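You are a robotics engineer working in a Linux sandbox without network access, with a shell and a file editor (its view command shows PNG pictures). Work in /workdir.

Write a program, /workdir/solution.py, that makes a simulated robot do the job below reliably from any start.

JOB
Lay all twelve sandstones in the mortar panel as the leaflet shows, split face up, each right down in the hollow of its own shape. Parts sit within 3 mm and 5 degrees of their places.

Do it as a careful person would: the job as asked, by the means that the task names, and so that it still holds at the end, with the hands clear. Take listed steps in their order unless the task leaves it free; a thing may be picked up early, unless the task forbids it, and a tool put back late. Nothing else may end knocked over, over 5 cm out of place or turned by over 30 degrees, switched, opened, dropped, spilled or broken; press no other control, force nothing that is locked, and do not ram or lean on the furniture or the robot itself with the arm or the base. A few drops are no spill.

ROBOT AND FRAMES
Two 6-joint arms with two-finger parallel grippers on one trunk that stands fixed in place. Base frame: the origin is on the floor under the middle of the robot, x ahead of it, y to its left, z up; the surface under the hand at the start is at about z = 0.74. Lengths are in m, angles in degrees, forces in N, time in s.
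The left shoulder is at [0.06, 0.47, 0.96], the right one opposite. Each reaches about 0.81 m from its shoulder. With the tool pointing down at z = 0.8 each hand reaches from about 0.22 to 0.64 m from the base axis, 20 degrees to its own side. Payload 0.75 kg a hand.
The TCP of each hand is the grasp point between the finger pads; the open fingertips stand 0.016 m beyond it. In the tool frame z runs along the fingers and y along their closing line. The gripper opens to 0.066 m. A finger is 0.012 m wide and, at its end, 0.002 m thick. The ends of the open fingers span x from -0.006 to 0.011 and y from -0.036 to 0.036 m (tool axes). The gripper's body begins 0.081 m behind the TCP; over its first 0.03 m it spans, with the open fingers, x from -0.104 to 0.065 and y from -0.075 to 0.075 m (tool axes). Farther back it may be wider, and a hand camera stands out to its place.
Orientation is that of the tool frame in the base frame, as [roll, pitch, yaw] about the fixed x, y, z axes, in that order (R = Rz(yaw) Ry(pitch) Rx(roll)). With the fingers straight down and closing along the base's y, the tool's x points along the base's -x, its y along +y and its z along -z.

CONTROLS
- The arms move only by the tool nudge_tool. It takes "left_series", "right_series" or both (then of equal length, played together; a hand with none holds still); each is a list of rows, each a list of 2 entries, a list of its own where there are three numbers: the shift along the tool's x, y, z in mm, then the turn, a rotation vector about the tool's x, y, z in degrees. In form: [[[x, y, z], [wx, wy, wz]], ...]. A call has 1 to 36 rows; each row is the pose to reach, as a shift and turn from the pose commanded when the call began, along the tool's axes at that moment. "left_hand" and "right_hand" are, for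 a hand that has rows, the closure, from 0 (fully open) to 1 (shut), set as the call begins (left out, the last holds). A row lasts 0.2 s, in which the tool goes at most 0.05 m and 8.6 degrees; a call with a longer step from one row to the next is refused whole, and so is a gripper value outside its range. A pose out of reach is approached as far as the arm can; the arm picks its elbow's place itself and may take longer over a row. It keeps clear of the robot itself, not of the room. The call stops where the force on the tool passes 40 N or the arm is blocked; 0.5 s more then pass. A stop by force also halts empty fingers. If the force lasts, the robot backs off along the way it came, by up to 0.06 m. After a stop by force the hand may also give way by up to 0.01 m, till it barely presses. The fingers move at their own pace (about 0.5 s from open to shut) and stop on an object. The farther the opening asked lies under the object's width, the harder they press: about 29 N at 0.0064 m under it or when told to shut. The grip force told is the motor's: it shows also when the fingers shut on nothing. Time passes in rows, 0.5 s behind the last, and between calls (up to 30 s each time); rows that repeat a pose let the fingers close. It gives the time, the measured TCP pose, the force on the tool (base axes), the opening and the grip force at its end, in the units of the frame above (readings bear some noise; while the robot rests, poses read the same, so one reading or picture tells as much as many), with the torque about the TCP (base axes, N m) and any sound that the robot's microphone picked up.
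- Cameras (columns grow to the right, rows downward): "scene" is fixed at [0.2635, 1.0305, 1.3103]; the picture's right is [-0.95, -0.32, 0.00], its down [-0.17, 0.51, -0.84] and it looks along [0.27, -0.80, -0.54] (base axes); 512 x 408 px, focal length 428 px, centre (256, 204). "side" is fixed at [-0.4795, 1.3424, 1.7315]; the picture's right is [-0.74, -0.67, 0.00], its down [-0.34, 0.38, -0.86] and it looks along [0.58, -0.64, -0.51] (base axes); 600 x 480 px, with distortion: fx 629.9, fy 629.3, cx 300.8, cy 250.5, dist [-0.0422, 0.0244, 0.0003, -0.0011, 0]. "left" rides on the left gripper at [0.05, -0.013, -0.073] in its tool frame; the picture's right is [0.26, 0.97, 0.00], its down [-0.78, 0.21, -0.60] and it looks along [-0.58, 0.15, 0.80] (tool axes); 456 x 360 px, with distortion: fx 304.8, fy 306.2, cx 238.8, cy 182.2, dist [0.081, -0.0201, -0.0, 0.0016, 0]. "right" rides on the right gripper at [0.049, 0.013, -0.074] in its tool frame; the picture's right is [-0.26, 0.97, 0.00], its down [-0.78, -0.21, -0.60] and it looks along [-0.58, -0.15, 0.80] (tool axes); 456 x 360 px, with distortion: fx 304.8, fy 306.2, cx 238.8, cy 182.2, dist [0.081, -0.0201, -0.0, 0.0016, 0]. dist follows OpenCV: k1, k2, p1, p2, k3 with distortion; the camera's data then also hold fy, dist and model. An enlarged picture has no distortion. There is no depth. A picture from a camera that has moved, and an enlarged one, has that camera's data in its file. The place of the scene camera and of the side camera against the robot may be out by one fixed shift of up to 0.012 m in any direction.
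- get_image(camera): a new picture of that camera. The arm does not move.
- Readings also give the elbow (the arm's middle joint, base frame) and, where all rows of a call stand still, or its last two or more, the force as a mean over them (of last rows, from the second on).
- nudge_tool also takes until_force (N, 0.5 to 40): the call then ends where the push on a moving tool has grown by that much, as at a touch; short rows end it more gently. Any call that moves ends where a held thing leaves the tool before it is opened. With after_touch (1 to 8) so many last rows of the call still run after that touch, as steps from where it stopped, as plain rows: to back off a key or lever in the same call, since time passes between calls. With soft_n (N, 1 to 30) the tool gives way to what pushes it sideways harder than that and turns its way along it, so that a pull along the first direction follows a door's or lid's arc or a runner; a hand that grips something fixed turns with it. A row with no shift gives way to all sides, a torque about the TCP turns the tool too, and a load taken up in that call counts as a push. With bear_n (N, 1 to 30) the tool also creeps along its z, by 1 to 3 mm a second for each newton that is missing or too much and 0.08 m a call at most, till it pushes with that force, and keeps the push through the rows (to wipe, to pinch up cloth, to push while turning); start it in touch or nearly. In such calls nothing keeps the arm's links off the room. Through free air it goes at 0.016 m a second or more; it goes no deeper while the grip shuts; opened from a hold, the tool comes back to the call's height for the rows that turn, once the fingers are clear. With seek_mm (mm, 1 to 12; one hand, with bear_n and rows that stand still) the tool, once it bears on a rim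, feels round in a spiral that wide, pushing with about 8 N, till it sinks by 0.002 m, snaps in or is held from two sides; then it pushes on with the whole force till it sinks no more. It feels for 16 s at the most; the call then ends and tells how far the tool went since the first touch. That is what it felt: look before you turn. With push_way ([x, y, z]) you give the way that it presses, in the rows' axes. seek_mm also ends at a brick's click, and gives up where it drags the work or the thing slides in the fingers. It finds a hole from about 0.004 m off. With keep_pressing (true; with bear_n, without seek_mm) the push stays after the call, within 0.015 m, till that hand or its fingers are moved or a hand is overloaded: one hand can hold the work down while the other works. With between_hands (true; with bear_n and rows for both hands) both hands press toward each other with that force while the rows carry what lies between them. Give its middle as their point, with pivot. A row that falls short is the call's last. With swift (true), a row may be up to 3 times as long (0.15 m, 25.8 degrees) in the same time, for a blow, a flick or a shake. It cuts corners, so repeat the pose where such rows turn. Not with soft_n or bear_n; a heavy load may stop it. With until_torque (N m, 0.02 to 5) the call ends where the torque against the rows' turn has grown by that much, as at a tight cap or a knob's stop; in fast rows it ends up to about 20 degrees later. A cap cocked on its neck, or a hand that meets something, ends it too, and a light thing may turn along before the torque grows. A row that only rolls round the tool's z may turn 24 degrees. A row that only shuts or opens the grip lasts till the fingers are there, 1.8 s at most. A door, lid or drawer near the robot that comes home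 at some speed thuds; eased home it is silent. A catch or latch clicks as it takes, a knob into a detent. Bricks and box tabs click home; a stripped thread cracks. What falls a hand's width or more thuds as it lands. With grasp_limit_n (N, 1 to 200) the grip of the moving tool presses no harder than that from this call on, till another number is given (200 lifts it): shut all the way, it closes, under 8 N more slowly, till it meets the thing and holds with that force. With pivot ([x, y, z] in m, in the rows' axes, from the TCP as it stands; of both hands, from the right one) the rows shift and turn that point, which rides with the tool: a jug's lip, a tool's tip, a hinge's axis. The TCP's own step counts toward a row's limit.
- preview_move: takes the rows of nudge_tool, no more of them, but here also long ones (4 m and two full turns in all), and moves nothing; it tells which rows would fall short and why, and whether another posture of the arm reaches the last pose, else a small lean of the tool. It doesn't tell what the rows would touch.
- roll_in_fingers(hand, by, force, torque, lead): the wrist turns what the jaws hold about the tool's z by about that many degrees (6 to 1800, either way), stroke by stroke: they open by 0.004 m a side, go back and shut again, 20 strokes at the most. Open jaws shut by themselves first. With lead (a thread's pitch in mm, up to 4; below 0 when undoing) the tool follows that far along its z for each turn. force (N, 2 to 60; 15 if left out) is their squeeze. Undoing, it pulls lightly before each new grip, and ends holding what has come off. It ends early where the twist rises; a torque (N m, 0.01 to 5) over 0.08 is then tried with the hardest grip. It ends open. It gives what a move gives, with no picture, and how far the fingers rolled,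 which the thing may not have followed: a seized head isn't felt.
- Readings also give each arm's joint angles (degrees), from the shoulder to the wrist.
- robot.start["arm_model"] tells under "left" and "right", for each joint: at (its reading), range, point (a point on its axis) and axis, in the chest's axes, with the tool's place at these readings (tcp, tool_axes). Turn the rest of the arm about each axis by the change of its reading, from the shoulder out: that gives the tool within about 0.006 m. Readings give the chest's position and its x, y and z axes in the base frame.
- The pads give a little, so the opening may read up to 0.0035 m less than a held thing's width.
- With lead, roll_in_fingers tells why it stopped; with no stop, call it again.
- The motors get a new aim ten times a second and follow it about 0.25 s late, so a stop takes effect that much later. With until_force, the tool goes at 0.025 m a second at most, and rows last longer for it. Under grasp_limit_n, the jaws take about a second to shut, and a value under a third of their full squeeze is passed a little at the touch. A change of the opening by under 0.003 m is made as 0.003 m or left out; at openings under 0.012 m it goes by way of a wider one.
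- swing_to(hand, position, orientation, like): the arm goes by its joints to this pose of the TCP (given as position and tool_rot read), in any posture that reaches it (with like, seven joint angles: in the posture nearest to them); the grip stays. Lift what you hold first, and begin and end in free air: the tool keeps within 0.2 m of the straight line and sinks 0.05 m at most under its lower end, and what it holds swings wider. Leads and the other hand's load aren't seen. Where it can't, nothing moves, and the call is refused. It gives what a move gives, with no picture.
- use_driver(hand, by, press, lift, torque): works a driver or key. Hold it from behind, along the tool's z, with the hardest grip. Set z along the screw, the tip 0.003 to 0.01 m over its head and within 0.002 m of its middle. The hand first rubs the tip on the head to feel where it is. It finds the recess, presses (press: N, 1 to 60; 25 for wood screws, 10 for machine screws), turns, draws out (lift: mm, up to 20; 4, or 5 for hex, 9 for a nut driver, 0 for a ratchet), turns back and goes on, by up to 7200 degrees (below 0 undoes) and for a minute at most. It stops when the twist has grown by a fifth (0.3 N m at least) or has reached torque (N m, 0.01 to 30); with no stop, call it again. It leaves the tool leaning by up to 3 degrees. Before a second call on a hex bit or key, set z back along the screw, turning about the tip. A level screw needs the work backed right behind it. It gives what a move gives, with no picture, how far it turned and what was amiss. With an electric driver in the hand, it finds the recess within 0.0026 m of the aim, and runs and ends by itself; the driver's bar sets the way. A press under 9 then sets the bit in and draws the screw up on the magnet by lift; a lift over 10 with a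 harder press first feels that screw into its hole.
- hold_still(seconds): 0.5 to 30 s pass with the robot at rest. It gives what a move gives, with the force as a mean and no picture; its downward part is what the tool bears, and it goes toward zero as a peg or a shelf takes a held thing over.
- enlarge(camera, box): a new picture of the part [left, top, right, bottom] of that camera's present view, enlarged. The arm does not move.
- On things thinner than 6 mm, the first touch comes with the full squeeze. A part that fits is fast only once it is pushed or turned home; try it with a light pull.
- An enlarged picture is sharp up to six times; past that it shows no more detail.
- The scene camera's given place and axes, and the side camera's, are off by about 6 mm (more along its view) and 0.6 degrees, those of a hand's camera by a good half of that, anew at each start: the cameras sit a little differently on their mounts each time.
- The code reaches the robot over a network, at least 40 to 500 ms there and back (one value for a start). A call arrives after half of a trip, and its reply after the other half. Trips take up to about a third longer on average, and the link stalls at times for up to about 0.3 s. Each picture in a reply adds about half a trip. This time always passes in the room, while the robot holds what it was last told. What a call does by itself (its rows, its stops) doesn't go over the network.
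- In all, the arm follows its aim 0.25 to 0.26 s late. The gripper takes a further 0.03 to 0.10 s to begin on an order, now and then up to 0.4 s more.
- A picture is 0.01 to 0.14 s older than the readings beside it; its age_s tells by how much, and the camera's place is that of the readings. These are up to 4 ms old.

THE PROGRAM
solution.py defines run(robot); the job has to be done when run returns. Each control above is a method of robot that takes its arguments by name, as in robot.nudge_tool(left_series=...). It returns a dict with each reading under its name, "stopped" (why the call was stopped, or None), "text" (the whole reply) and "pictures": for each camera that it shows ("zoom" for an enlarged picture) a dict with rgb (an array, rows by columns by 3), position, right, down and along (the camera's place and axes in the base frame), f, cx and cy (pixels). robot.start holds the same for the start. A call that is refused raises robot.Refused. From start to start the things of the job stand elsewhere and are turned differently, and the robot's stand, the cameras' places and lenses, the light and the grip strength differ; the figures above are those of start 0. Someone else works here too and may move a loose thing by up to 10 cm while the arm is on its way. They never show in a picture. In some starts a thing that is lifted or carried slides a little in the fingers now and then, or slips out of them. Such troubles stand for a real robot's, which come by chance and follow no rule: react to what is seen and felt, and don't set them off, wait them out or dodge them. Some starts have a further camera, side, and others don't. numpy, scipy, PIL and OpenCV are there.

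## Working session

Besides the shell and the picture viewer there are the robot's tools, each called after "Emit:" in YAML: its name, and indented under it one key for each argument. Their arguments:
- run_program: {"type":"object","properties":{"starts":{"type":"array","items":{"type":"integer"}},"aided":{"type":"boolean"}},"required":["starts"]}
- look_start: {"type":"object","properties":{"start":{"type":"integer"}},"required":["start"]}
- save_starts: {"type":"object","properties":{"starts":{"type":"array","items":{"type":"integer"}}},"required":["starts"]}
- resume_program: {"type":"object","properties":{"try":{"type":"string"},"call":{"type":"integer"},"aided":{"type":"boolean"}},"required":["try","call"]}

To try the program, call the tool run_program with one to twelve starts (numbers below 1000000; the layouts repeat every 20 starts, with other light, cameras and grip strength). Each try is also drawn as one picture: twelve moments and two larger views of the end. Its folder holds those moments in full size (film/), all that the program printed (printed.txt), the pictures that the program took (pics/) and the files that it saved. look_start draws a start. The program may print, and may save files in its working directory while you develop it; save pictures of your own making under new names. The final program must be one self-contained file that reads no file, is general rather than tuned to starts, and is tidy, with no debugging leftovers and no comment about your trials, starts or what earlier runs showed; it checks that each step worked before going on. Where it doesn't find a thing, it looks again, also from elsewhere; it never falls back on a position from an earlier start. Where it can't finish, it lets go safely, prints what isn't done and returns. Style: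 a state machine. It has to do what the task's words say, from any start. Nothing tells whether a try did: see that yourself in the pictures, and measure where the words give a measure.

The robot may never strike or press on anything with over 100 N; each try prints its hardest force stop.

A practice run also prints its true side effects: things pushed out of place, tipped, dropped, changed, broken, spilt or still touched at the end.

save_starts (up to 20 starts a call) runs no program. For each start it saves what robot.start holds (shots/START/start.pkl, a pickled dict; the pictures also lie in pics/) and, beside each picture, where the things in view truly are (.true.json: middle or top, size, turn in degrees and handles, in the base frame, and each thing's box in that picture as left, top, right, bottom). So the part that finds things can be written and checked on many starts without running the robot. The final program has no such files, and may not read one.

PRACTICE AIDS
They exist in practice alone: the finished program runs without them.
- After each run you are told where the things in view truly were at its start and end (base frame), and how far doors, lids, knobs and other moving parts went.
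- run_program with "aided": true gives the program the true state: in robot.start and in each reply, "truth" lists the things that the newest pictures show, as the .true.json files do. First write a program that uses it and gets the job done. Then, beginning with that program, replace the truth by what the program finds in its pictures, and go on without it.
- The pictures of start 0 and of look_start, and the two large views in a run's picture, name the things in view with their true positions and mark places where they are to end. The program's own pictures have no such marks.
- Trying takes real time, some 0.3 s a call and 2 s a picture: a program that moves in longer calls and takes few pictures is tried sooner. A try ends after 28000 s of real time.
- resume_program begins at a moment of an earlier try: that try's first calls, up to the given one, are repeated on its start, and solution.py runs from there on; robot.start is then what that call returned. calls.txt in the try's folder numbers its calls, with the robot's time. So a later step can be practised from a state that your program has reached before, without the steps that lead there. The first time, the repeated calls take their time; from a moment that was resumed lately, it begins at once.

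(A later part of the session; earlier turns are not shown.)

Emit:
run_program:
  starts: [49,50,51,56,57,58,59,60,61,74,87,108]

```text
start 49: the program ran to its end; ended at 1547 s after 586 calls; force stops 0; side effects: none; picture: runs/026_start49/film.png
truly, at the start (base frame, m): mortar panel middle [0.5, 0.18, 0.753], turned -90.0 degrees; orange sandstone middle [0.47, -0.265, 0.764], turned 165.0 degrees; cream sandstone middle [0.461, 0.593, 0.764], turned -178.0 degrees; brown sandstone middle [0.656, -0.181, 0.765], turned 72.0 degrees; yellow sandstone middle [0.558, 0.595, 0.764], turned 156.0 degrees; beige sandstone middle [0.56, -0.268, 0.764], turned -86.0 degrees; red sandstone middle [0.517, -0.096, 0.765], turned -87.0 degrees; yellow sandstone middle [0.357, 0.599, 0.752], turned -79.0 degrees; cream sandstone middle [0.622, 0.453, 0.764], turned 85.0 degrees; brown sandstone middle [0.627, -0.078, 0.765], turned 40.0 degrees; yellow sandstone middle [0.424, 0.425, 0.764], turned -7.0 degrees; beige sandstone middle [0.528, 0.477, 0.764], turned 85.0 degrees; orange sandstone middle [0.426, -0.105, 0.765], turned -89.0 degrees; second stone board middle [0.523, -0.158, 0.746], turned -84.0 degrees; teal t-shirt middle [0.445, -0.448, 0.762], its own corners (two of the hem, then the upper outer ends) [[0.468, -0.499, 0.743], [0.439, -0.444, 0.742], [0.507, -0.416, 0.741], [0.33, -0.492, 0.741]], the middle of its top edge [0.41, -0.403, 0.742], 22% lying open
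truly, at the end (base frame, m): mortar panel middle [0.5, 0.18, 0.753], turned -90.0 degrees; orange sandstone middle [0.444, 0.287, 0.765], turned -90.0 degrees; cream sandstone middle [0.445, 0.208, 0.765], turned -90.0 degrees; brown sandstone middle [0.447, 0.134, 0.766], turned -90.0 degrees; yellow sandstone middle [0.445, 0.056, 0.765], turned -90.0 degrees; beige sandstone middle [0.503, 0.304, 0.765], turned -90.0 degrees; red sandstone middle [0.504, 0.219, 0.766], turned -90.0 degrees; yellow sandstone middle [0.504, 0.133, 0.765], turned -90.0 degrees; cream sandstone middle [0.505, 0.065, 0.765], turned -90.0 degrees; brown sandstone middle [0.558, 0.299, 0.766], turned -90.0 degrees; yellow sandstone middle [0.558, 0.22, 0.765], turned -90.0 degrees; beige sandstone middle [0.558, 0.135, 0.765], turned -90.0 degrees; orange sandstone middle [0.559, 0.052, 0.766], turned -90.0 degrees; teal t-shirt middle [0.445, -0.448, 0.762], its own corners (two of the hem, then the upper outer ends) [[0.468, -0.499, 0.743], [0.439, -0.444, 0.742], [0.507, -0.416, 0.741], [0.33, -0.492, 0.741]], the middle of its top edge [0.41, -0.403, 0.742], 22% lying open; first stone board middle [0.53, 0.515, 0.746], turned -90.0 degrees; second stone board middle [0.523, -0.158, 0.746], turned -84.0 degrees
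The yellow stone (row 1, place 2) has slipped out of the fingers; looking for it.
All twelve stones are laid.

start 50: the program ran to its end; ended at 1642 s after 636 calls; force stops 0; side effects: none; picture: runs/026_start50/film.png
truly, at the start (base frame, m): mortar panel middle [0.491, 0.19, 0.753], turned -5.0 degrees; orange sandstone middle [0.414, -0.274, 0.764], turned 65.0 degrees; cream sandstone middle [0.489, 0.559, 0.764], turned 115.0 degrees; brown sandstone middle [0.622, -0.217, 0.765], turned -88.0 degrees; yellow sandstone middle [0.624, 0.497, 0.764], turned -170.0 degrees; beige sandstone middle [0.55, -0.255, 0.764], turned -86.0 degrees; red sandstone middle [0.508, -0.084, 0.765], turned -90.0 degrees; yellow sandstone middle [0.357, 0.525, 0.76], turned 32.0 degrees; cream sandstone middle [0.651, 0.364, 0.76], turned -166.0 degrees; brown sandstone middle [0.611, -0.089, 0.765], turned -29.0 degrees; yellow sandstone middle [0.395, 0.434, 0.764], turned -112.0 degrees; beige sandstone middle [0.51, 0.404, 0.764], turned -97.0 degrees; orange sandstone middle [0.427, -0.135, 0.765], turned 87.0 degrees; teal t-shirt middle [0.445, -0.448, 0.762], its own corners (two of the hem, then the upper outer ends) [[0.468, -0.499, 0.743], [0.439, -0.444, 0.742], [0.507, -0.416, 0.741], [0.33, -0.492, 0.741]], the middle of its top edge [0.41, -0.403, 0.742], 22% lying open
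truly, at the end (base frame, m): mortar panel middle [0.491, 0.19, 0.753], turned -5.0 degrees; orange sandstone middle [0.379, 0.146, 0.765], turned -5.0 degrees; cream sandstone middle [0.457, 0.139, 0.765], turned -5.0 degrees; brown sandstone middle [0.532, 0.132, 0.766], turned -5.0 degrees; yellow sandstone middle [0.609, 0.123, 0.765], turned -5.0 degrees; beige sandstone middle [0.367, 0.206, 0.765], turned -5.0 degrees; red sandstone middle [0.451, 0.198, 0.766], turned -5.0 degrees; yellow sandstone middle [0.537, 0.19, 0.765], turned -5.0 degrees; cream sandstone middle [0.608, 0.182, 0.765], turned -5.0 degrees; brown sandstone middle [0.379, 0.259, 0.766], turned -5.0 degrees; yellow sandstone middle [0.456, 0.252, 0.765], turned -5.0 degrees; beige sandstone middle [0.541, 0.245, 0.765], turned -5.0 degrees; orange sandstone middle [0.622, 0.237, 0.766], turned -6.0 degrees; teal t-shirt middle [0.445, -0.448, 0.762], its own corners (two of the hem, then the upper outer ends) [[0.468, -0.499, 0.743], [0.439, -0.444, 0.742], [0.507, -0.416, 0.741], [0.33, -0.492, 0.741]], the middle of its top edge [0.41, -0.403, 0.742], 22% lying open; first stone board middle [0.517, 0.497, 0.746], turned -86.0 degrees
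All twelve stones are laid.

start 51: the program ran to its end; ended at 2438 s after 963 calls; force stops 0; side effects: none; picture: runs/026_start51/film.png
truly, at the start (base frame, m): mortar panel middle [0.475, 0.21, 0.753], turned -5.0 degrees; orange sandstone middle [0.413, -0.19, 0.764], turned -177.0 degrees; cream sandstone middle [0.536, 0.57, 0.764], turned 86.0 degrees; brown sandstone middle [0.651, -0.264, 0.765], turned 128.0 degrees; yellow sandstone middle [0.654, 0.587, 0.764], turned -109.0 degrees; beige sandstone middle [0.51, -0.266, 0.764], turned -165.0 degrees; red sandstone middle [0.517, -0.091, 0.765], turned -90.0 degrees; yellow sandstone middle [0.408, 0.56, 0.764], turned -168.0 degrees; cream sandstone middle [0.622, 0.471, 0.764], turned 159.0 degrees; brown sandstone middle [0.628, -0.075, 0.765], turned 28.0 degrees; yellow sandstone middle [0.374, 0.472, 0.761], turned -16.0 degrees; beige sandstone middle [0.486, 0.418, 0.764], turned -144.0 degrees; orange sandstone middle [0.425, -0.096, 0.765], turned -92.0 degrees; second stone board middle [0.52, -0.153, 0.746], turned -87.0 degrees; teal t-shirt middle [0.445, -0.448, 0.762], its own corners (two of the hem, then the upper outer ends) [[0.468, -0.499, 0.743], [0.439, -0.444, 0.742], [0.507, -0.416, 0.741], [0.33, -0.492, 0.741]], the middle of its top edge [0.41, -0.403, 0.742], 22% lying open
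truly, at the end (base frame, m): mortar panel middle [0.475, 0.21, 0.753], turned -5.0 degrees; orange sandstone middle [0.361, 0.166, 0.765], turned -6.0 degrees; cream sandstone middle [0.441, 0.159, 0.765], turned -5.0 degrees; brown sandstone middle [0.514, 0.152, 0.766], turned -5.0 degrees; yellow sandstone middle [0.59, 0.145, 0.765], turned -5.0 degrees; beige sandstone middle [0.35, 0.228, 0.765], turned -5.0 degrees; red sandstone middle [0.435, 0.219, 0.766], turned -5.0 degrees; yellow sandstone middle [0.408, 0.56, 0.764], turned -168.0 degrees; cream sandstone middle [0.591, 0.203, 0.765], turned -5.0 degrees; brown sandstone middle [0.362, 0.281, 0.766], turned -5.0 degrees; yellow sandstone middle [0.439, 0.274, 0.765], turned -5.0 degrees; beige sandstone middle [0.526, 0.264, 0.765], turned -5.0 degrees; orange sandstone middle [0.606, 0.256, 0.766], turned -5.0 degrees; teal t-shirt middle [0.445, -0.448, 0.762], its own corners (two of the hem, then the upper outer ends) [[0.468, -0.499, 0.743], [0.439, -0.444, 0.742], [0.507, -0.416, 0.741], [0.33, -0.492, 0.741]], the middle of its top edge [0.41, -0.403, 0.742], 22% lying open; first stone board middle [0.535, 0.507, 0.746], turned -91.0 degrees; second stone board middle [0.52, -0.153, 0.746], turned -87.0 degrees
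The beige stone (row 2, place 1) has slipped out of the fingers; looking for it.
The yellow stone (row 3, place 4) has slipped out of the fingers; looking for it.
Not laid: yellow stone (row 2, place 3)

start 56: the program ran to its end; ended at 1470 s after 632 calls; force stops 0; side effects: none; picture: runs/026_start56/film.png
truly, at the start (base frame, m): mortar panel middle [0.503, 0.18, 0.753], turned -92.0 degrees; orange sandstone middle [0.384, -0.262, 0.764], turned 65.0 degrees; cream sandstone middle [0.51, 0.58, 0.764], turned 55.0 degrees; brown sandstone middle [0.669, -0.187, 0.765], turned -12.0 degrees; yellow sandstone middle [0.679, 0.631, 0.762], turned -138.0 degrees; beige sandstone middle [0.489, -0.256, 0.764], turned 94.0 degrees; red sandstone middle [0.53, -0.092, 0.765], turned -93.0 degrees; yellow sandstone middle [0.406, 0.57, 0.764], turned 24.0 degrees; cream sandstone middle [0.636, 0.483, 0.764], turned -72.0 degrees; brown sandstone middle [0.622, -0.092, 0.765], turned -86.0 degrees; yellow sandstone middle [0.411, 0.479, 0.764], turned -129.0 degrees; beige sandstone middle [0.54, 0.457, 0.764], turned 96.0 degrees; orange sandstone middle [0.46, -0.139, 0.765], turned 161.0 degrees; second stone board middle [0.53, -0.155, 0.746], turned -90.0 degrees; teal t-shirt middle [0.445, -0.448, 0.762], its own corners (two of the hem, then the upper outer ends) [[0.469, -0.498, 0.743], [0.439, -0.444, 0.742], [0.507, -0.415, 0.741], [0.33, -0.492, 0.741]], the middle of its top edge [0.41, -0.402, 0.742], 22% lying open
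truly, at the end (base frame, m): mortar panel middle [0.503, 0.18, 0.753], turned -92.0 degrees; orange sandstone middle [0.453, 0.291, 0.765], turned -91.0 degrees; cream sandstone middle [0.451, 0.21, 0.765], turned -92.0 degrees; brown sandstone middle [0.449, 0.137, 0.766], turned -92.0 degrees; yellow sandstone middle [0.446, 0.06, 0.765], turned -91.0 degrees; beige sandstone middle [0.511, 0.305, 0.765], turned -92.0 degrees; red sandstone middle [0.51, 0.219, 0.766], turned -91.0 degrees; yellow sandstone middle [0.508, 0.134, 0.765], turned -92.0 degrees; cream sandstone middle [0.504, 0.063, 0.765], turned -91.0 degrees; brown sandstone middle [0.566, 0.296, 0.766], turned -92.0 degrees; yellow sandstone middle [0.564, 0.22, 0.765], turned -92.0 degrees; beige sandstone middle [0.561, 0.133, 0.765], turned -92.0 degrees; orange sandstone middle [0.56, 0.053, 0.766], turned -92.0 degrees; teal t-shirt middle [0.445, -0.448, 0.762], its own corners (two of the hem, then the upper outer ends) [[0.469, -0.498, 0.743], [0.439, -0.444, 0.742], [0.507, -0.415, 0.741], [0.33, -0.492, 0.741]], the middle of its top edge [0.41, -0.402, 0.742], 22% lying open; first stone board middle [0.536, 0.52, 0.746], turned -86.0 degrees; second stone board middle [0.53, -0.155, 0.746], turned -90.0 degrees
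All twelve stones are laid.

start 57: the program ran to its end; ended at 1472 s after 638 calls; force stops 0; side effects: none; picture: runs/026_start57/film.png
truly, at the start (base frame, m): mortar panel middle [0.5, 0.18, 0.753], turned -90.0 degrees; orange sandstone middle [0.394, -0.276, 0.764], turned -125.0 degrees; cream sandstone middle [0.498, 0.584, 0.764], turned 90.0 degrees; brown sandstone middle [0.624, -0.278, 0.765], turned -137.0 degrees; yellow sandstone middle [0.59, 0.588, 0.764], turned -92.0 degrees; beige sandstone middle [0.523, -0.149, 0.764], turned 43.0 degrees; red sandstone middle [0.525, -0.064, 0.765], turned -17.0 degrees; yellow sandstone middle [0.33, 0.619, 0.759], turned -165.0 degrees; cream sandstone middle [0.648, 0.497, 0.764], turned 20.0 degrees; brown sandstone middle [0.649, -0.134, 0.765], turned -125.0 degrees; yellow sandstone middle [0.408, 0.527, 0.764], turned -174.0 degrees; beige sandstone middle [0.53, 0.448, 0.764], turned -65.0 degrees; orange sandstone middle [0.413, -0.078, 0.765], turned -29.0 degrees; second stone board middle [0.53, -0.155, 0.746], turned -90.0 degrees; teal t-shirt middle [0.445, -0.448, 0.762], its own corners (two of the hem, then the upper outer ends) [[0.468, -0.499, 0.743], [0.439, -0.444, 0.742], [0.507, -0.416, 0.741], [0.33, -0.492, 0.741]], the middle of its top edge [0.41, -0.403, 0.742], 22% lying open
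truly, at the end (base frame, m): mortar panel middle [0.5, 0.18, 0.753], turned -90.0 degrees; orange sandstone middle [0.445, 0.289, 0.765], turned -90.0 degrees; cream sandstone middle [0.445, 0.21, 0.765], turned -91.0 degrees; brown sandstone middle [0.447, 0.135, 0.766], turned -90.0 degrees; yellow sandstone middle [0.446, 0.058, 0.765], turned -90.0 degrees; beige sandstone middle [0.505, 0.305, 0.765], turned -90.0 degrees; red sandstone middle [0.505, 0.218, 0.766], turned -90.0 degrees; yellow sandstone middle [0.506, 0.134, 0.765], turned -90.0 degrees; cream sandstone middle [0.505, 0.064, 0.765], turned -90.0 degrees; brown sandstone middle [0.559, 0.298, 0.766], turned -90.0 degrees; yellow sandstone middle [0.559, 0.22, 0.765], turned -90.0 degrees; beige sandstone middle [0.56, 0.134, 0.765], turned -90.0 degrees; orange sandstone middle [0.56, 0.054, 0.766], turned -90.0 degrees; teal t-shirt middle [0.445, -0.448, 0.762], its own corners (two of the hem, then the upper outer ends) [[0.468, -0.499, 0.743], [0.439, -0.444, 0.742], [0.507, -0.416, 0.741], [0.33, -0.492, 0.741]], the middle of its top edge [0.41, -0.403, 0.742], 22% lying open; first stone board middle [0.501, 0.521, 0.746], turned -87.0 degrees
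The orange stone (row 1, place 4) has slipped out of the fingers; looking for it.
The red stone (row 2, place 2) has slipped out of the fingers; looking for it.
All twelve stones are laid.

start 58: the program ran to its end; ended at 1773 s after 687 calls; force stops 0; side effects: none; picture: runs/026_start58/film.png
truly, at the start (base frame, m): mortar panel middle [0.457, 0.282, 0.753], turned -30.0 degrees; orange sandstone middle [0.41, -0.149, 0.764], turned 84.0 degrees; cream sandstone middle [0.521, 0.705, 0.764], turned 87.0 degrees; brown sandstone middle [0.66, -0.174, 0.765], turned -74.0 degrees; yellow sandstone middle [0.635, 0.748, 0.764], turned 160.0 degrees; beige sandstone middle [0.496, -0.158, 0.764], turned 91.0 degrees; red sandstone middle [0.53, 0.007, 0.765], turned -93.0 degrees; yellow sandstone middle [0.353, 0.693, 0.758], turned 19.0 degrees; cream sandstone middle [0.629, 0.53, 0.764], turned -18.0 degrees; brown sandstone middle [0.598, 0.046, 0.765], turned -107.0 degrees; yellow sandstone middle [0.39, 0.541, 0.764], turned -159.0 degrees; beige sandstone middle [0.467, 0.621, 0.764], turned -175.0 degrees; orange sandstone middle [0.438, 0.007, 0.765], turned -95.0 degrees; second stone board middle [0.53, -0.055, 0.746], turned -90.0 degrees; teal t-shirt middle [0.445, -0.348, 0.762], its own corners (two of the hem, then the upper outer ends) [[0.468, -0.399, 0.743], [0.439, -0.344, 0.742], [0.507, -0.316, 0.741], [0.33, -0.392, 0.741]], the middle of its top edge [0.41, -0.303, 0.742], 22% lying open
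truly, at the end (base frame, m): mortar panel middle [0.457, 0.282, 0.753], turned -30.0 degrees; orange sandstone middle [0.336, 0.289, 0.765], turned -29.0 degrees; cream sandstone middle [0.405, 0.25, 0.765], turned -30.0 degrees; brown sandstone middle [0.468, 0.214, 0.766], turned -30.0 degrees; yellow sandstone middle [0.536, 0.175, 0.765], turned -29.0 degrees; beige sandstone middle [0.35, 0.348, 0.765], turned -30.0 degrees; red sandstone middle [0.424, 0.307, 0.766], turned -30.0 degrees; yellow sandstone middle [0.499, 0.265, 0.765], turned -30.0 degrees; cream sandstone middle [0.561, 0.229, 0.765], turned -30.0 degrees; brown sandstone middle [0.383, 0.392, 0.766], turned -30.0 degrees; yellow sandstone middle [0.448, 0.353, 0.765], turned -30.0 degrees; beige sandstone middle [0.526, 0.312, 0.765], turned -30.0 degrees; orange sandstone middle [0.595, 0.271, 0.766], turned -29.0 degrees; teal t-shirt middle [0.445, -0.348, 0.762], its own corners (two of the hem, then the upper outer ends) [[0.468, -0.399, 0.743], [0.439, -0.344, 0.742], [0.507, -0.316, 0.741], [0.33, -0.392, 0.741]], the middle of its top edge [0.41, -0.303, 0.742], 22% lying open; first stone board middle [0.52, 0.643, 0.746], turned -90.0 degrees
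The yellow stone (row 1, place 2) has slipped out of the fingers; looking for it.
The brown stone (row 3, place 3) has slipped out of the fingers; looking for it.
The brown stone (row 3, place 3) has slipped out of the fingers; looking for it.
All twelve stones are laid.

start 59: the program ran to its end; ended at 1397 s after 597 calls; force stops 0; side effects: none; picture: runs/026_start59/film.png
truly, at the start (base frame, m): mortar panel middle [0.493, 0.133, 0.753], turned 10.0 degrees; orange sandstone middle [0.412, -0.296, 0.764], turned 25.0 degrees; cream sandstone middle [0.539, 0.538, 0.764], turned 86.0 degrees; brown sandstone middle [0.657, -0.315, 0.765], turned 69.0 degrees; yellow sandstone middle [0.63, 0.537, 0.764], turned -96.0 degrees; beige sandstone middle [0.56, -0.298, 0.764], turned -146.0 degrees; red sandstone middle [0.531, -0.155, 0.765], turned -108.0 degrees; yellow sandstone middle [0.453, 0.504, 0.764], turned -162.0 degrees; cream sandstone middle [0.652, 0.401, 0.764], turned 48.0 degrees; brown sandstone middle [0.618, -0.112, 0.765], turned -80.0 degrees; yellow sandstone middle [0.346, 0.382, 0.752], turned -3.0 degrees; beige sandstone middle [0.479, 0.401, 0.764], turned 163.0 degrees; orange sandstone middle [0.416, -0.142, 0.765], turned 103.0 degrees; second stone board middle [0.53, -0.205, 0.746], turned -90.0 degrees
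truly, at the end (base frame, m): mortar panel middle [0.493, 0.133, 0.753], turned 10.0 degrees; orange sandstone middle [0.398, 0.061, 0.765], turned 10.0 degrees; cream sandstone middle [0.473, 0.074, 0.765], turned 10.0 degrees; brown sandstone middle [0.546, 0.088, 0.766], turned 10.0 degrees; yellow sandstone middle [0.624, 0.101, 0.765], turned 10.0 degrees; beige sandstone middle [0.369, 0.116, 0.765], turned 10.0 degrees; red sandstone middle [0.453, 0.131, 0.766], turned 10.0 degrees; yellow sandstone middle [0.537, 0.146, 0.765], turned 12.0 degrees; cream sandstone middle [0.608, 0.16, 0.765], turned 10.0 degrees; brown sandstone middle [0.366, 0.171, 0.766], turned 10.0 degrees; yellow sandstone middle [0.442, 0.183, 0.765], turned 11.0 degrees; beige sandstone middle [0.528, 0.199, 0.765], turned 10.0 degrees; orange sandstone middle [0.606, 0.214, 0.766], turned 10.0 degrees; teal t-shirt middle [0.445, -0.498, 0.762], its own corners (two of the hem, then the upper outer ends) [[0.469, -0.548, 0.743], [0.44, -0.494, 0.742], [0.507, -0.465, 0.741], [0.33, -0.542, 0.741]], the middle of its top edge [0.41, -0.452, 0.742], 22% lying open; first stone board middle [0.538, 0.476, 0.746], turned -91.0 degrees; second stone board middle [0.53, -0.205, 0.746], turned -90.0 degrees
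All twelve stones are laid.

start 60: the program ran to its end; ended at 1518 s after 634 calls; force stops 0; side effects: none; picture: runs/026_start60/film.png
truly, at the start (base frame, m): mortar panel middle [0.483, 0.192, 0.753], turned -30.0 degrees; orange sandstone middle [0.383, -0.211, 0.764], turned -63.0 degrees; cream sandstone middle [0.551, 0.622, 0.764], turned -144.0 degrees; brown sandstone middle [0.667, -0.212, 0.764], turned -130.0 degrees; yellow sandstone middle [0.675, 0.617, 0.764], turned 54.0 degrees; beige sandstone middle [0.563, -0.271, 0.764], turned -91.0 degrees; red sandstone middle [0.517, -0.083, 0.765], turned -93.0 degrees; yellow sandstone middle [0.395, 0.615, 0.764], turned -48.0 degrees; cream sandstone middle [0.663, 0.509, 0.764], turned 128.0 degrees; brown sandstone middle [0.636, -0.114, 0.765], turned 166.0 degrees; yellow sandstone middle [0.445, 0.427, 0.764], turned -107.0 degrees; beige sandstone middle [0.557, 0.513, 0.764], turned -2.0 degrees; orange sandstone middle [0.382, -0.091, 0.765], turned 14.0 degrees; second stone board middle [0.518, -0.145, 0.746], turned -90.0 degrees; teal t-shirt middle [0.445, -0.448, 0.762], its own corners (two of the hem, then the upper outer ends) [[0.468, -0.499, 0.743], [0.439, -0.444, 0.742], [0.507, -0.416, 0.741], [0.33, -0.492, 0.741]], the middle of its top edge [0.41, -0.403, 0.742], 22% lying open
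truly, at the end (base frame, m): mortar panel middle [0.483, 0.192, 0.753], turned -31.0 degrees; orange sandstone middle [0.362, 0.201, 0.765], turned -31.0 degrees; cream sandstone middle [0.431, 0.159, 0.765], turned -31.0 degrees; brown sandstone middle [0.494, 0.122, 0.766], turned -30.0 degrees; yellow sandstone middle [0.561, 0.081, 0.765], turned -31.0 degrees; beige sandstone middle [0.378, 0.258, 0.765], turned -30.0 degrees; red sandstone middle [0.45, 0.216, 0.766], turned -30.0 degrees; yellow sandstone middle [0.525, 0.172, 0.765], turned -30.0 degrees; cream sandstone middle [0.586, 0.137, 0.765], turned -30.0 degrees; brown sandstone middle [0.41, 0.302, 0.766], turned -30.0 degrees; yellow sandstone middle [0.477, 0.264, 0.765], turned -30.0 degrees; beige sandstone middle [0.551, 0.22, 0.765], turned -30.0 degrees; orange sandstone middle [0.62, 0.178, 0.766], turned -31.0 degrees; teal t-shirt middle [0.445, -0.448, 0.762], its own corners (two of the hem, then the upper outer ends) [[0.468, -0.499, 0.743], [0.439, -0.444, 0.742], [0.507, -0.416, 0.741], [0.33, -0.492, 0.741]], the middle of its top edge [0.41, -0.403, 0.742], 22% lying open; first stone board middle [0.53, 0.515, 0.746], turned -90.0 degrees; second stone board middle [0.518, -0.145, 0.746], turned -90.0 degrees
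The yellow stone (row 3, place 4) has slipped out of the fingers; looking for it.
All twelve stones are laid.

start 61: the program ran to its end; ended at 1439 s after 613 calls; force stops 0; side effects: none; picture: runs/026_start61/film.png
truly, at the start (base frame, m): mortar panel middle [0.503, 0.187, 0.753], turned -94.0 degrees; orange sandstone middle [0.469, -0.228, 0.764], turned -90.0 degrees; cream sandstone middle [0.529, 0.589, 0.764], turned 86.0 degrees; brown sandstone middle [0.635, -0.284, 0.765], turned -49.0 degrees; yellow sandstone middle [0.653, 0.606, 0.764], turned -101.0 degrees; beige sandstone middle [0.538, -0.224, 0.764], turned 92.0 degrees; red sandstone middle [0.589, -0.048, 0.765], turned -172.0 degrees; yellow sandstone middle [0.447, 0.555, 0.764], turned -174.0 degrees; cream sandstone middle [0.641, 0.482, 0.764], turned 122.0 degrees; brown sandstone middle [0.641, -0.138, 0.765], turned 98.0 degrees; yellow sandstone middle [0.435, 0.438, 0.764], turned -24.0 degrees; beige sandstone middle [0.528, 0.464, 0.764], turned 91.0 degrees; orange sandstone middle [0.39, -0.109, 0.762], turned 73.0 degrees; second stone board middle [0.54, -0.161, 0.746], turned -92.0 degrees; teal t-shirt middle [0.445, -0.448, 0.762], its own corners (two of the hem, then the upper outer ends) [[0.469, -0.498, 0.743], [0.439, -0.444, 0.742], [0.507, -0.415, 0.741], [0.33, -0.492, 0.741]], the middle of its top edge [0.41, -0.402, 0.742], 22% lying open
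truly, at the end (base frame, m): mortar panel middle [0.503, 0.187, 0.753], turned -94.0 degrees; orange sandstone middle [0.457, 0.299, 0.765], turned -94.0 degrees; cream sandstone middle [0.451, 0.221, 0.765], turned -94.0 degrees; brown sandstone middle [0.446, 0.145, 0.766], turned -93.0 degrees; yellow sandstone middle [0.441, 0.068, 0.765], turned -94.0 degrees; beige sandstone middle [0.515, 0.311, 0.765], turned -94.0 degrees; red sandstone middle [0.51, 0.226, 0.766], turned -93.0 degrees; yellow sandstone middle [0.506, 0.14, 0.765], turned -93.0 degrees; cream sandstone middle [0.502, 0.071, 0.765], turned -94.0 degrees; brown sandstone middle [0.57, 0.301, 0.766], turned -94.0 degrees; yellow sandstone middle [0.565, 0.225, 0.765], turned -94.0 degrees; beige sandstone middle [0.559, 0.138, 0.765], turned -94.0 degrees; orange sandstone middle [0.554, 0.056, 0.766], turned -95.0 degrees; teal t-shirt middle [0.445, -0.448, 0.762], its own corners (two of the hem, then the upper outer ends) [[0.469, -0.498, 0.743], [0.439, -0.444, 0.742], [0.507, -0.415, 0.741], [0.33, -0.492, 0.741]], the middle of its top edge [0.41, -0.402, 0.742], 22% lying open; first stone board middle [0.529, 0.527, 0.746], turned -91.0 degrees
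All twelve stones are laid.

start 74: the program ran to its end; ended at 1735 s after 725 calls; force stops 0; side effects: none; picture: runs/026_start74/film.png
truly, at the start (base frame, m): mortar panel middle [0.5, 0.13, 0.753], turned -90.0 degrees; orange sandstone middle [0.382, -0.266, 0.764], turned 145.0 degrees; cream sandstone middle [0.53, 0.527, 0.764], turned 87.0 degrees; brown sandstone middle [0.626, -0.287, 0.765], turned 114.0 degrees; yellow sandstone middle [0.681, 0.552, 0.762], turned -117.0 degrees; beige sandstone middle [0.536, -0.303, 0.764], turned 19.0 degrees; red sandstone middle [0.574, -0.149, 0.765], turned 42.0 degrees; yellow sandstone middle [0.397, 0.564, 0.764], turned -118.0 degrees; cream sandstone middle [0.657, 0.413, 0.764], turned -16.0 degrees; brown sandstone middle [0.675, -0.156, 0.762], turned -89.0 degrees; yellow sandstone middle [0.389, 0.413, 0.764], turned -87.0 degrees; beige sandstone middle [0.516, 0.425, 0.764], turned -11.0 degrees; orange sandstone middle [0.403, -0.164, 0.765], turned -115.0 degrees; teal t-shirt middle [0.445, -0.498, 0.762], its own corners (two of the hem, then the upper outer ends) [[0.468, -0.549, 0.743], [0.439, -0.494, 0.742], [0.507, -0.466, 0.741], [0.33, -0.542, 0.741]], the middle of its top edge [0.41, -0.453, 0.742], 22% lying open; second stone board middle [0.523, -0.198, 0.746], turned -89.0 degrees
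truly, at the end (base frame, m): mortar panel middle [0.481, 0.142, 0.753], turned -90.0 degrees; orange sandstone middle [0.426, 0.25, 0.765], turned -90.0 degrees; cream sandstone middle [0.425, 0.17, 0.765], turned -90.0 degrees; brown sandstone middle [0.427, 0.096, 0.766], turned -90.0 degrees; yellow sandstone middle [0.425, 0.021, 0.765], turned -90.0 degrees; beige sandstone middle [0.485, 0.265, 0.765], turned -90.0 degrees; red sandstone middle [0.484, 0.182, 0.766], turned -90.0 degrees; yellow sandstone middle [0.485, 0.094, 0.765], turned -90.0 degrees; cream sandstone middle [0.486, 0.025, 0.765], turned -90.0 degrees; brown sandstone middle [0.539, 0.26, 0.766], turned -90.0 degrees; yellow sandstone middle [0.539, 0.183, 0.765], turned -90.0 degrees; beige sandstone middle [0.539, 0.097, 0.765], turned -90.0 degrees; orange sandstone middle [0.539, 0.015, 0.766], turned -91.0 degrees; teal t-shirt middle [0.445, -0.498, 0.762], its own corners (two of the hem, then the upper outer ends) [[0.468, -0.549, 0.743], [0.439, -0.494, 0.742], [0.507, -0.466, 0.741], [0.33, -0.542, 0.741]], the middle of its top edge [0.41, -0.453, 0.742], 22% lying open; first stone board middle [0.53, 0.465, 0.746], turned -90.0 degrees; second stone board middle [0.523, -0.198, 0.746], turned -89.0 degrees
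All twelve stones are laid.

start 87: the program ran to its end; ended at 1652 s after 661 calls; force stops 0; side effects: none; picture: runs/026_start87/film.png
truly, at the start (base frame, m): mortar panel middle [0.504, 0.139, 0.753], turned -87.0 degrees; orange sandstone middle [0.419, -0.31, 0.764], turned 149.0 degrees; cream sandstone middle [0.481, 0.521, 0.764], turned 164.0 degrees; brown sandstone middle [0.654, -0.296, 0.765], turned -110.0 degrees; yellow sandstone middle [0.68, 0.537, 0.762], turned -16.0 degrees; beige sandstone middle [0.517, -0.327, 0.764], turned 99.0 degrees; red sandstone middle [0.53, -0.142, 0.765], turned -93.0 degrees; yellow sandstone middle [0.377, 0.489, 0.762], turned -161.0 degrees; cream sandstone middle [0.643, 0.372, 0.764], turned 166.0 degrees; brown sandstone middle [0.676, -0.144, 0.765], turned -129.0 degrees; yellow sandstone middle [0.38, 0.396, 0.762], turned -105.0 degrees; beige sandstone middle [0.542, 0.394, 0.764], turned 87.0 degrees; orange sandstone middle [0.408, -0.2, 0.765], turned 166.0 degrees; second stone board middle [0.53, -0.205, 0.746], turned -90.0 degrees; teal t-shirt middle [0.445, -0.498, 0.762], its own corners (two of the hem, then the upper outer ends) [[0.469, -0.548, 0.743], [0.44, -0.494, 0.742], [0.507, -0.465, 0.741], [0.33, -0.542, 0.741]], the middle of its top edge [0.41, -0.452, 0.742], 22% lying open
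truly, at the end (base frame, m): mortar panel middle [0.483, 0.153, 0.753], turned -88.0 degrees; orange sandstone middle [0.426, 0.26, 0.765], turned -88.0 degrees; cream sandstone middle [0.428, 0.181, 0.765], turned -88.0 degrees; brown sandstone middle [0.431, 0.107, 0.766], turned -89.0 degrees; yellow sandstone middle [0.434, 0.028, 0.765], turned -88.0 degrees; beige sandstone middle [0.484, 0.276, 0.765], turned -88.0 degrees; red sandstone middle [0.486, 0.193, 0.766], turned -89.0 degrees; yellow sandstone middle [0.49, 0.106, 0.765], turned -88.0 degrees; cream sandstone middle [0.492, 0.036, 0.765], turned -88.0 degrees; brown sandstone middle [0.539, 0.273, 0.766], turned -88.0 degrees; yellow sandstone middle [0.539, 0.197, 0.765], turned -88.0 degrees; beige sandstone middle [0.544, 0.108, 0.765], turned -88.0 degrees; orange sandstone middle [0.547, 0.027, 0.766], turned -88.0 degrees; teal t-shirt middle [0.445, -0.498, 0.762], its own corners (two of the hem, then the upper outer ends) [[0.469, -0.548, 0.743], [0.44, -0.494, 0.742], [0.507, -0.465, 0.741], [0.33, -0.542, 0.741]], the middle of its top edge [0.41, -0.452, 0.742], 22% lying open; first stone board middle [0.53, 0.465, 0.746], turned -90.0 degrees; second stone board middle [0.53, -0.205, 0.746], turned -90.0 degrees
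The beige stone (row 2, place 1) has slipped out of the fingers; looking for it.
The orange stone (row 3, place 1) has slipped out of the fingers; looking for it.
All twelve stones are laid.

start 108: the program ran to its end; ended at 1844 s after 668 calls; force stops 0; side effects: none; picture: runs/026_start108/film.png
truly, at the start (base frame, m): mortar panel middle [0.501, 0.055, 0.753], turned -178.0 degrees; orange sandstone middle [0.442, -0.32, 0.764], turned -75.0 degrees; cream sandstone middle [0.48, 0.563, 0.764], turned -71.0 degrees; brown sandstone middle [0.683, -0.245, 0.763], turned 71.0 degrees; yellow sandstone middle [0.622, 0.528, 0.764], turned -95.0 degrees; beige sandstone middle [0.528, -0.245, 0.764], turned -177.0 degrees; red sandstone middle [0.524, -0.192, 0.765], turned 179.0 degrees; yellow sandstone middle [0.34, 0.454, 0.752], turned 99.0 degrees; cream sandstone middle [0.636, 0.351, 0.764], turned 21.0 degrees; brown sandstone middle [0.657, -0.15, 0.765], turned 6.0 degrees; yellow sandstone middle [0.426, 0.386, 0.764], turned -20.0 degrees; beige sandstone middle [0.53, 0.403, 0.764], turned 92.0 degrees; orange sandstone middle [0.39, -0.176, 0.765], turned 90.0 degrees; second stone board middle [0.53, -0.205, 0.746], turned -90.0 degrees; teal t-shirt middle [0.445, -0.498, 0.762], its own corners (two of the hem, then the upper outer ends) [[0.469, -0.548, 0.743], [0.44, -0.494, 0.742], [0.507, -0.465, 0.741], [0.33, -0.542, 0.741]], the middle of its top edge [0.41, -0.452, 0.742], 22% lying open
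truly, at the end (base frame, m): mortar panel middle [0.474, 0.081, 0.753], turned -177.0 degrees; orange sandstone middle [0.578, 0.143, 0.765], turned -177.0 degrees; cream sandstone middle [0.501, 0.138, 0.765], turned -177.0 degrees; brown sandstone middle [0.425, 0.133, 0.766], turned -176.0 degrees; yellow sandstone middle [0.349, 0.13, 0.765], turned -176.0 degrees; beige sandstone middle [0.597, 0.084, 0.765], turned -176.0 degrees; red sandstone middle [0.514, 0.08, 0.766], turned -177.0 degrees; yellow sandstone middle [0.428, 0.075, 0.765], turned -177.0 degrees; cream sandstone middle [0.358, 0.069, 0.765], turned -176.0 degrees; brown sandstone middle [0.594, 0.029, 0.766], turned -177.0 degrees; yellow sandstone middle [0.517, 0.026, 0.765], turned -177.0 degrees; beige sandstone middle [0.431, 0.021, 0.765], turned -177.0 degrees; orange sandstone middle [0.352, 0.014, 0.766], turned -177.0 degrees; teal t-shirt middle [0.445, -0.498, 0.762], its own corners (two of the hem, then the upper outer ends) [[0.469, -0.548, 0.743], [0.44, -0.494, 0.742], [0.507, -0.465, 0.741], [0.33, -0.542, 0.741]], the middle of its top edge [0.41, -0.452, 0.742], 22% lying open; first stone board middle [0.53, 0.465, 0.746], turned -90.0 degrees; second stone board middle [0.53, -0.205, 0.746], turned -90.0 degrees
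The yellow stone (row 2, place 3) has slipped out of the fingers; looking for it.
All twelve stones are laid.
```

View /workdir/runs/026_start51/film.png

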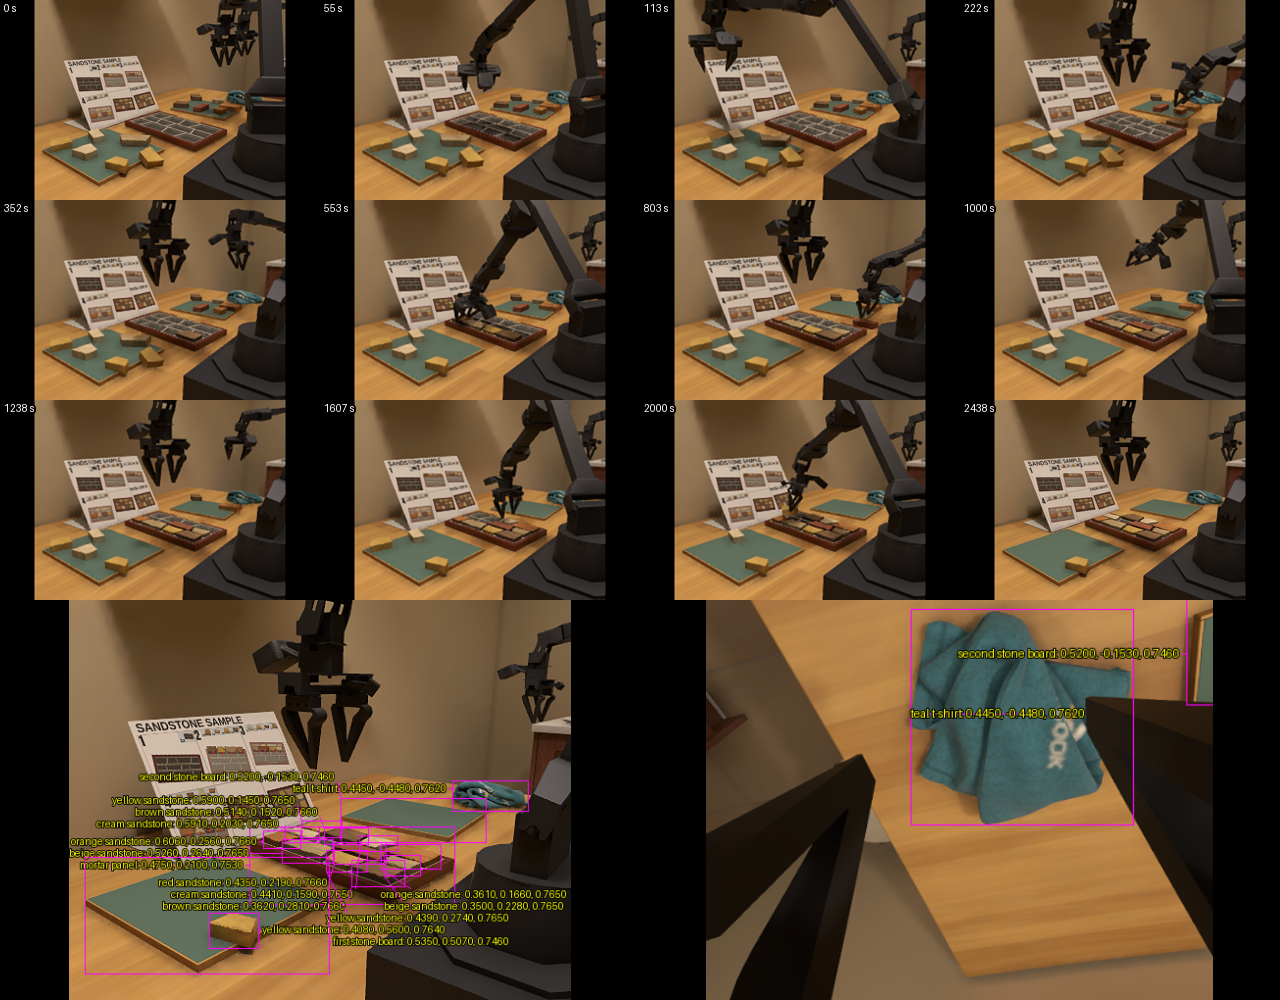

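```bash
cd /workdir; ls runs/026_start51 runs/026_start51/pics | head -30; ls runs/026_start51/pics | wc -l; cp solution.py /tmp/final_026.py; ls runs | grep -E "start(11|31|51)$"; sed -n 285,404p src/c_vision.py
```

```text
runs/026_start51:
calls.txt
film
film.png
pics
printed.txt
solution.py

runs/026_start51/pics:
000_left.json
000_left.png
000_right.json
000_right.png
000_scene.json
000_scene.png
000_side.json
000_side.png
005_zoom.json
005_zoom.png
009_zoom.json
009_zoom.png
011_zoom.json
011_zoom.png
014_zoom.json
014_zoom.png
016_zoom.json
016_zoom.png
018_zoom.json
018_zoom.png
021_zoom.json
662
004_start11
015_start11
016_start11
022_start31
026_start51
    return colour_error(stone.colour, np.median(samples, axis=0)) if len(samples) >= 3 else np.inf


def is_convincing(fit, views):
    """Whether a stone is where it was fitted; the clearer its edges, the more shade may alter its colour."""
    return fit.weakest > 0.42 and face_error(fit.body, views, fit.pose) < 8.0 * fit.weakest


def outline_scores(stone, maps, box, yaws, cell):
    """How well a stone's outline matches the edge maps, for each yaw and each cell of a box."""
    left, top, width, height = box
    along = np.roll(stone.outline, -1, 0) - stone.outline
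    points = (stone.outline[:, None] + np.linspace(0.1, 0.9, 5)[:, None] * along[:, None]).reshape(-1, 2)
    normals = np.repeat(np.degrees(np.arctan2(stone.sides[:, 1], stone.sides[:, 0])), 5)
    scores = np.zeros((len(yaws), height, width), np.float32)
    for score, yaw in zip(scores, yaws):
        cells = np.rint(points @ rot(Z, yaw)[:2, :2].T / cell).astype(int) + [left, top]
        for (x, y), normal in zip(cells, np.rint((normals + yaw) / 6).astype(int) % 30):
            score += maps[normal][y:y + height, x:x + width]
    return scores / len(points)


def stone_guesses(view, stones, z):
    """Poses at which stones match the patches of their colour, if their split faces are at height z."""
    cell, size, border, yaws = 0.002, 0.6, 32, np.arange(0, 360, 6)
    ray = view.camera[:3, :3] @ [0.0, -0.1, 1.0]
    corner = (view.eye + ray * (z - view.eye[2]) / min(ray[2], -0.3))[:2] - size / 2
    image, known = view.from_above(corner, (size, size), z, cell)
    maps, smooth = edge_maps(image, known), cv2.blur(image, (3, 3)) - view.grey
    for colour in TINTS:
        alike = cv2.blur(np.float32(known & (colour_error(colour, smooth) < 3.0)), (11, 11))
        patches = np.pad(np.uint8(alike > 0.6)[border:-border, border:-border], border)
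        for *box, area in cv2.connectedComponentsWithStats(patches)[2][1:]:
            left, top, width, height = box
            for stone in (stone for stone in stones if stone.colour == colour and area > 25):
                scores = outline_scores(stone, maps, box, yaws, cell) * patches[top:top + height, left:left + width]
                for _ in range(3):
                    k, row, column = np.unravel_index(scores.argmax(), scores.shape)
                    if scores[k, row, column] > 0.1:
                        x, y = corner + np.array([left + column, top + row]) * cell
                        yield stone, flat(x, y, z - stone.height, yaws[k])
                    near = np.s_[max(row - 12, 0):row + 13, max(column - 12, 0):column + 13]
                    scores[(abs(wrap(yaws - yaws[k])) < 30, *near)] = 0.0


def showing(views, point):
    """The nearest few views that have this point in sight."""
    views = [view for view in views if view.shows(view.project(point + 0.02 * np.array([X, -X, Y, -Y]))).sum() > 1]
    return sorted(views, key=lambda view: norm(view.eye - point))[:3]


def fit_stone(stone, views, guess, hidden_by, lean):
    """Fit a loose stone near a guess, whose lean may be out by so much, and rate it by edges and colour."""
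    views = showing(views, apply(guess, stone.height * Z))
    fit = Fit(stone, views, guess, weights((lean, lean, 11.0), 0.012), (0.013, 0.008, 0.005, 0.0025), hidden_by,
              slack=weights(0.3, 0.0012))
    fit.merit = fit.score - 0.015 * min(face_error(stone, views, fit.pose), 9.0) ** 2 + 0.03 * (tilt_of(fit.pose) < 2.0)
    lowest = apply(fit.pose, stone.corners)[:, 2].min()
    fit.merit -= max(TABLE_Z - 0.009 - lowest, lowest - RIB_Z - 0.035, 0.0) / 0.03
    return fit


def fit_held(stone, view, holds):
    """Fit a stone between the fingers: near one of these poses in the hand, else slid or turned round."""
    def best(guesses):
        fits = [Fit(stone, [view], view.hand @ guess, weights((3.0, 6.0, 3.0), (0.006, 0.002, 0.003)),
                    (0.008, 0.005, 0.003, 0.002), held=True) for guess in guesses]
        return max(fits, key=lambda fit: fit.score + fit.weakest)

    fit = best(holds)
    if fit.weakest < 0.6:
        turned = best(holds[0] @ flat(x, 2.0 * stone.mid_y, 0.0, 180.0) for x in (-0.008, 0.0, 0.008))
        slid = best(turn(Y, angle) @ holds[0] @ shift(x, 0.0, z)
                    for angle in range(-60, 61, 15) for x in (-0.012, 0.0, 0.012) for z in (0.0, -0.006))
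        if turned.weakest > max(0.7, fit.weakest + 0.2, slid.weakest):
            return turned
        if slid.score + slid.weakest > fit.score + fit.weakest + 0.25:
            return slid
    return fit


def best_first(fits):
    return sorted(fits, key=lambda fit: -fit.merit)


def leaning_fits(fit, stones, views, hidden_by):
    """Try every stone of about the right colour at a fit's place, turned and leaning every way."""
    middle = levelled(fit.pose @ shift(z=fit.body.height / 2))
    middles = [middle] + [levelled(middle, z) for z in [TABLE_Z + 0.021] if abs(middle[2, 3] - z) > 0.005]
    leans = [turn(X, angle) for angle in (-30, -15, 0, 15, 30)] + [turn(Y, angle) for angle in (-16, 16)]
    return [fit_stone(stone, views, T @ turn(Z, yaw) @ lean @ shift(z=-stone.height / 2), hidden_by, 4.0)
            for stone in stones if face_error(stone, views, fit.pose) < 3.0
            for T in middles for lean in leans for yaw in range(0, 360, 30)]


def recognise(views, stones, known, wanted_at, heights, hidden_by, thorough):
    """Find stones in views, at the places that wanted_at accepts.

    known: stones with their last poses; heights: those at which split faces are looked for.
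    Returns the Fit of each stone found, and the best Fit at each place that looks like a stone.
    """
    guesses = []
    for stone, T in [*known, *(guess for view in views for z in heights for guess in stone_guesses(view, stones, z))]:
        if wanted_at(T[:3, 3]) and not any(stone is other and norm(T[:3, 3] - U[:3, 3]) < 0.008
                                           and T[:3, 0] @ U[:3, 0] > 0.97 for other, U in guesses):
            guesses.append((stone, T))
    fits = [fit_stone(stone, views, T, hidden_by, 0.3 if tilt_of(T) < 1.0 else 4.0) for stone, T in guesses]
    places, rest = [], best_first(fit for fit in fits if fit.merit > 0.25)
    while rest:
        here = [fit for fit in rest if norm(fit.pose[:2, 3] - rest[0].pose[:2, 3]) < 0.034]
        rest = [fit for fit in rest if fit not in here]
        more = [fit_stone(fit.body, views, fit.pose, hidden_by, 12.0) for fit in here[:3]]
        best = best_first(here + more)[0]
        if thorough and best.merit < 0.8:
            more += leaning_fits(best, stones, views, hidden_by)
        fits += more
        places.append(best_first(here + more)[0])
    found = {}
    for fit in best_first(fits):
        if fit.merit > 0.5 and fit.body not in found and wanted_at(fit.pose[:3, 3]) and all(
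```

```bash
cd /workdir; dev/mk.sh; sed -n 404,412p src/c_vision.py; cat dev/dbg.py
```

```text
        if fit.merit > 0.5 and fit.body not in found and wanted_at(fit.pose[:3, 3]) and all(
                norm(fit.pose[:2, 3] - other.pose[:2, 3]) > 0.034 for other in found.values()):
            found[fit.body] = fit
    return found, places


# development logging, appended to the program for practice runs
import os, pickle
np.set_printoptions(suppress=True, linewidth=200, precision=1)
_LOG = None; _N = [0, 0]
def note(*a):
    if _LOG: print(*a, file=_LOG, flush=True)
def mm(T): t = pose_twist(T); return np.r_[np.degrees(t[:3]), t[3:] * 1000]
def desc(g):
    e = Rotation.from_matrix((g.hand @ inv(g.square))[:3, :3]).as_euler('xyz', degrees=True); pit = np.degrees(np.arcsin(g.square[2, 0]))
    return 'p%d a%d h%d' % (round(-pit), round(g.square[0, 3] * 1000), round(g.square[2, 3] * 1000)) + (' s%d r%d' % (round(e[2]), round(e[0])) if abs(e).max() > 1 else '')
def shot(tag, fit):
    if not _LOG: return
    o = 0
    for s in getattr(fit, 'searches', []):
        im = np.uint8(255 * (s.view.rgb[..., ::-1] / 255.) ** .7).copy()
        for u, w in zip(s.view.project(apply(fit.pose_in(s.view), s.points)), getattr(fit, 'supports', np.zeros(9999))[o:o + s.count]):
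            if abs(u).max() < 1e4: cv2.circle(im, (int(u[0] * 16), int(u[1] * 16)), 14, (0, int(255 * min(1, w * 1.3)), int(255 * (1 - w))), -1, cv2.LINE_AA, 4)
        o += s.count; cv2.imwrite('dbg/%03d_%s_v%d.jpg' % (_N[1], tag, s.view.n), im); _N[1] += 1
def shot_map(table):
    if _LOG: cv2.imwrite('dbg/%03d_bare.jpg' % _N[1], np.uint8(table.bare * 120 + 255 * (table.ground > TABLE_Z))); _N[1] += 1
class _Counted:
    def __init__(s, r): s.__dict__.update(r=r, start=r.start, Refused=r.Refused, n=0)
    def __getattr__(s, name):
        def call(**k):
            s.n += 1; r = getattr(s.r, name)(**k)
            if r.get('stopped'): note('!! stopped', r['stopped'][:200])
            snd = [(a, b) for a, b in r.items() if 'sound' in a or 'heard' in a]
            if snd: note('!! sound', snd)
            return r
        return call
def start_logging(robot):
    global _LOG
    _LOG = open('notes.txt', 'w'); os.makedirs('dbg', exist_ok=True); rb = _Counted(robot); F = open('views.pkl', 'wb'); look = Arm.look
    def logged(self):
        v = look(self); v.n = _N[0]; _N[0] += 1; d = dict(v.__dict__); d['side'] = d.pop('arm').side; del d['log']
        d['rgb'] = cv2.imencode('.png', d['rgb'])[1]; d['clear'] = cv2.imencode('.png', d['clear'])[1]; d['call'] = rb.n
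        pickle.dump(d, F); F.flush(); note('     v%d call %d' % (v.n, rb.n)); return v
    Arm.look = logged
    return rb
import io, base64, zlib
class _P(pickle.Pickler):
    def persistent_id(s, o):
        if isinstance(o, Stone): return ('s', STONES.index(o))
        if o is PANEL: return ('p', 0)
        if isinstance(o, type) and globals().get(o.__name__) is o: return ('c', o.__name__)
        if isinstance(o, _Counted): return ('r', 0)
        if isinstance(o, EdgeSearch) or (isinstance(o, dict) and 'pictures' in o and 'text' in o): return ('n', 0)
def snapshot(job, state):
    if not _LOG: return
    b = io.BytesIO(); _P(b).dump({k: v for k, v in job.__dict__.items() if not callable(v) or k == 'robot'})
    with open('snaps.pkl', 'ab') as F: pickle.dump((job.robot.n, state.__name__, job.arm.reply['t'], zlib.compress(b.getvalue())), F)
def restore(robot, blob):
    class U(pickle.Unpickler):
        def persistent_load(s, p): return globals()[p[1]] if p[0] == 'c' else {'s': STONES[p[1]], 'p': PANEL, 'r': robot, 'n': None}[p[0]]
    job = Job.__new__(Job); job.__dict__.update(U(io.BytesIO(zlib.decompress(blob))).load()); return job
```

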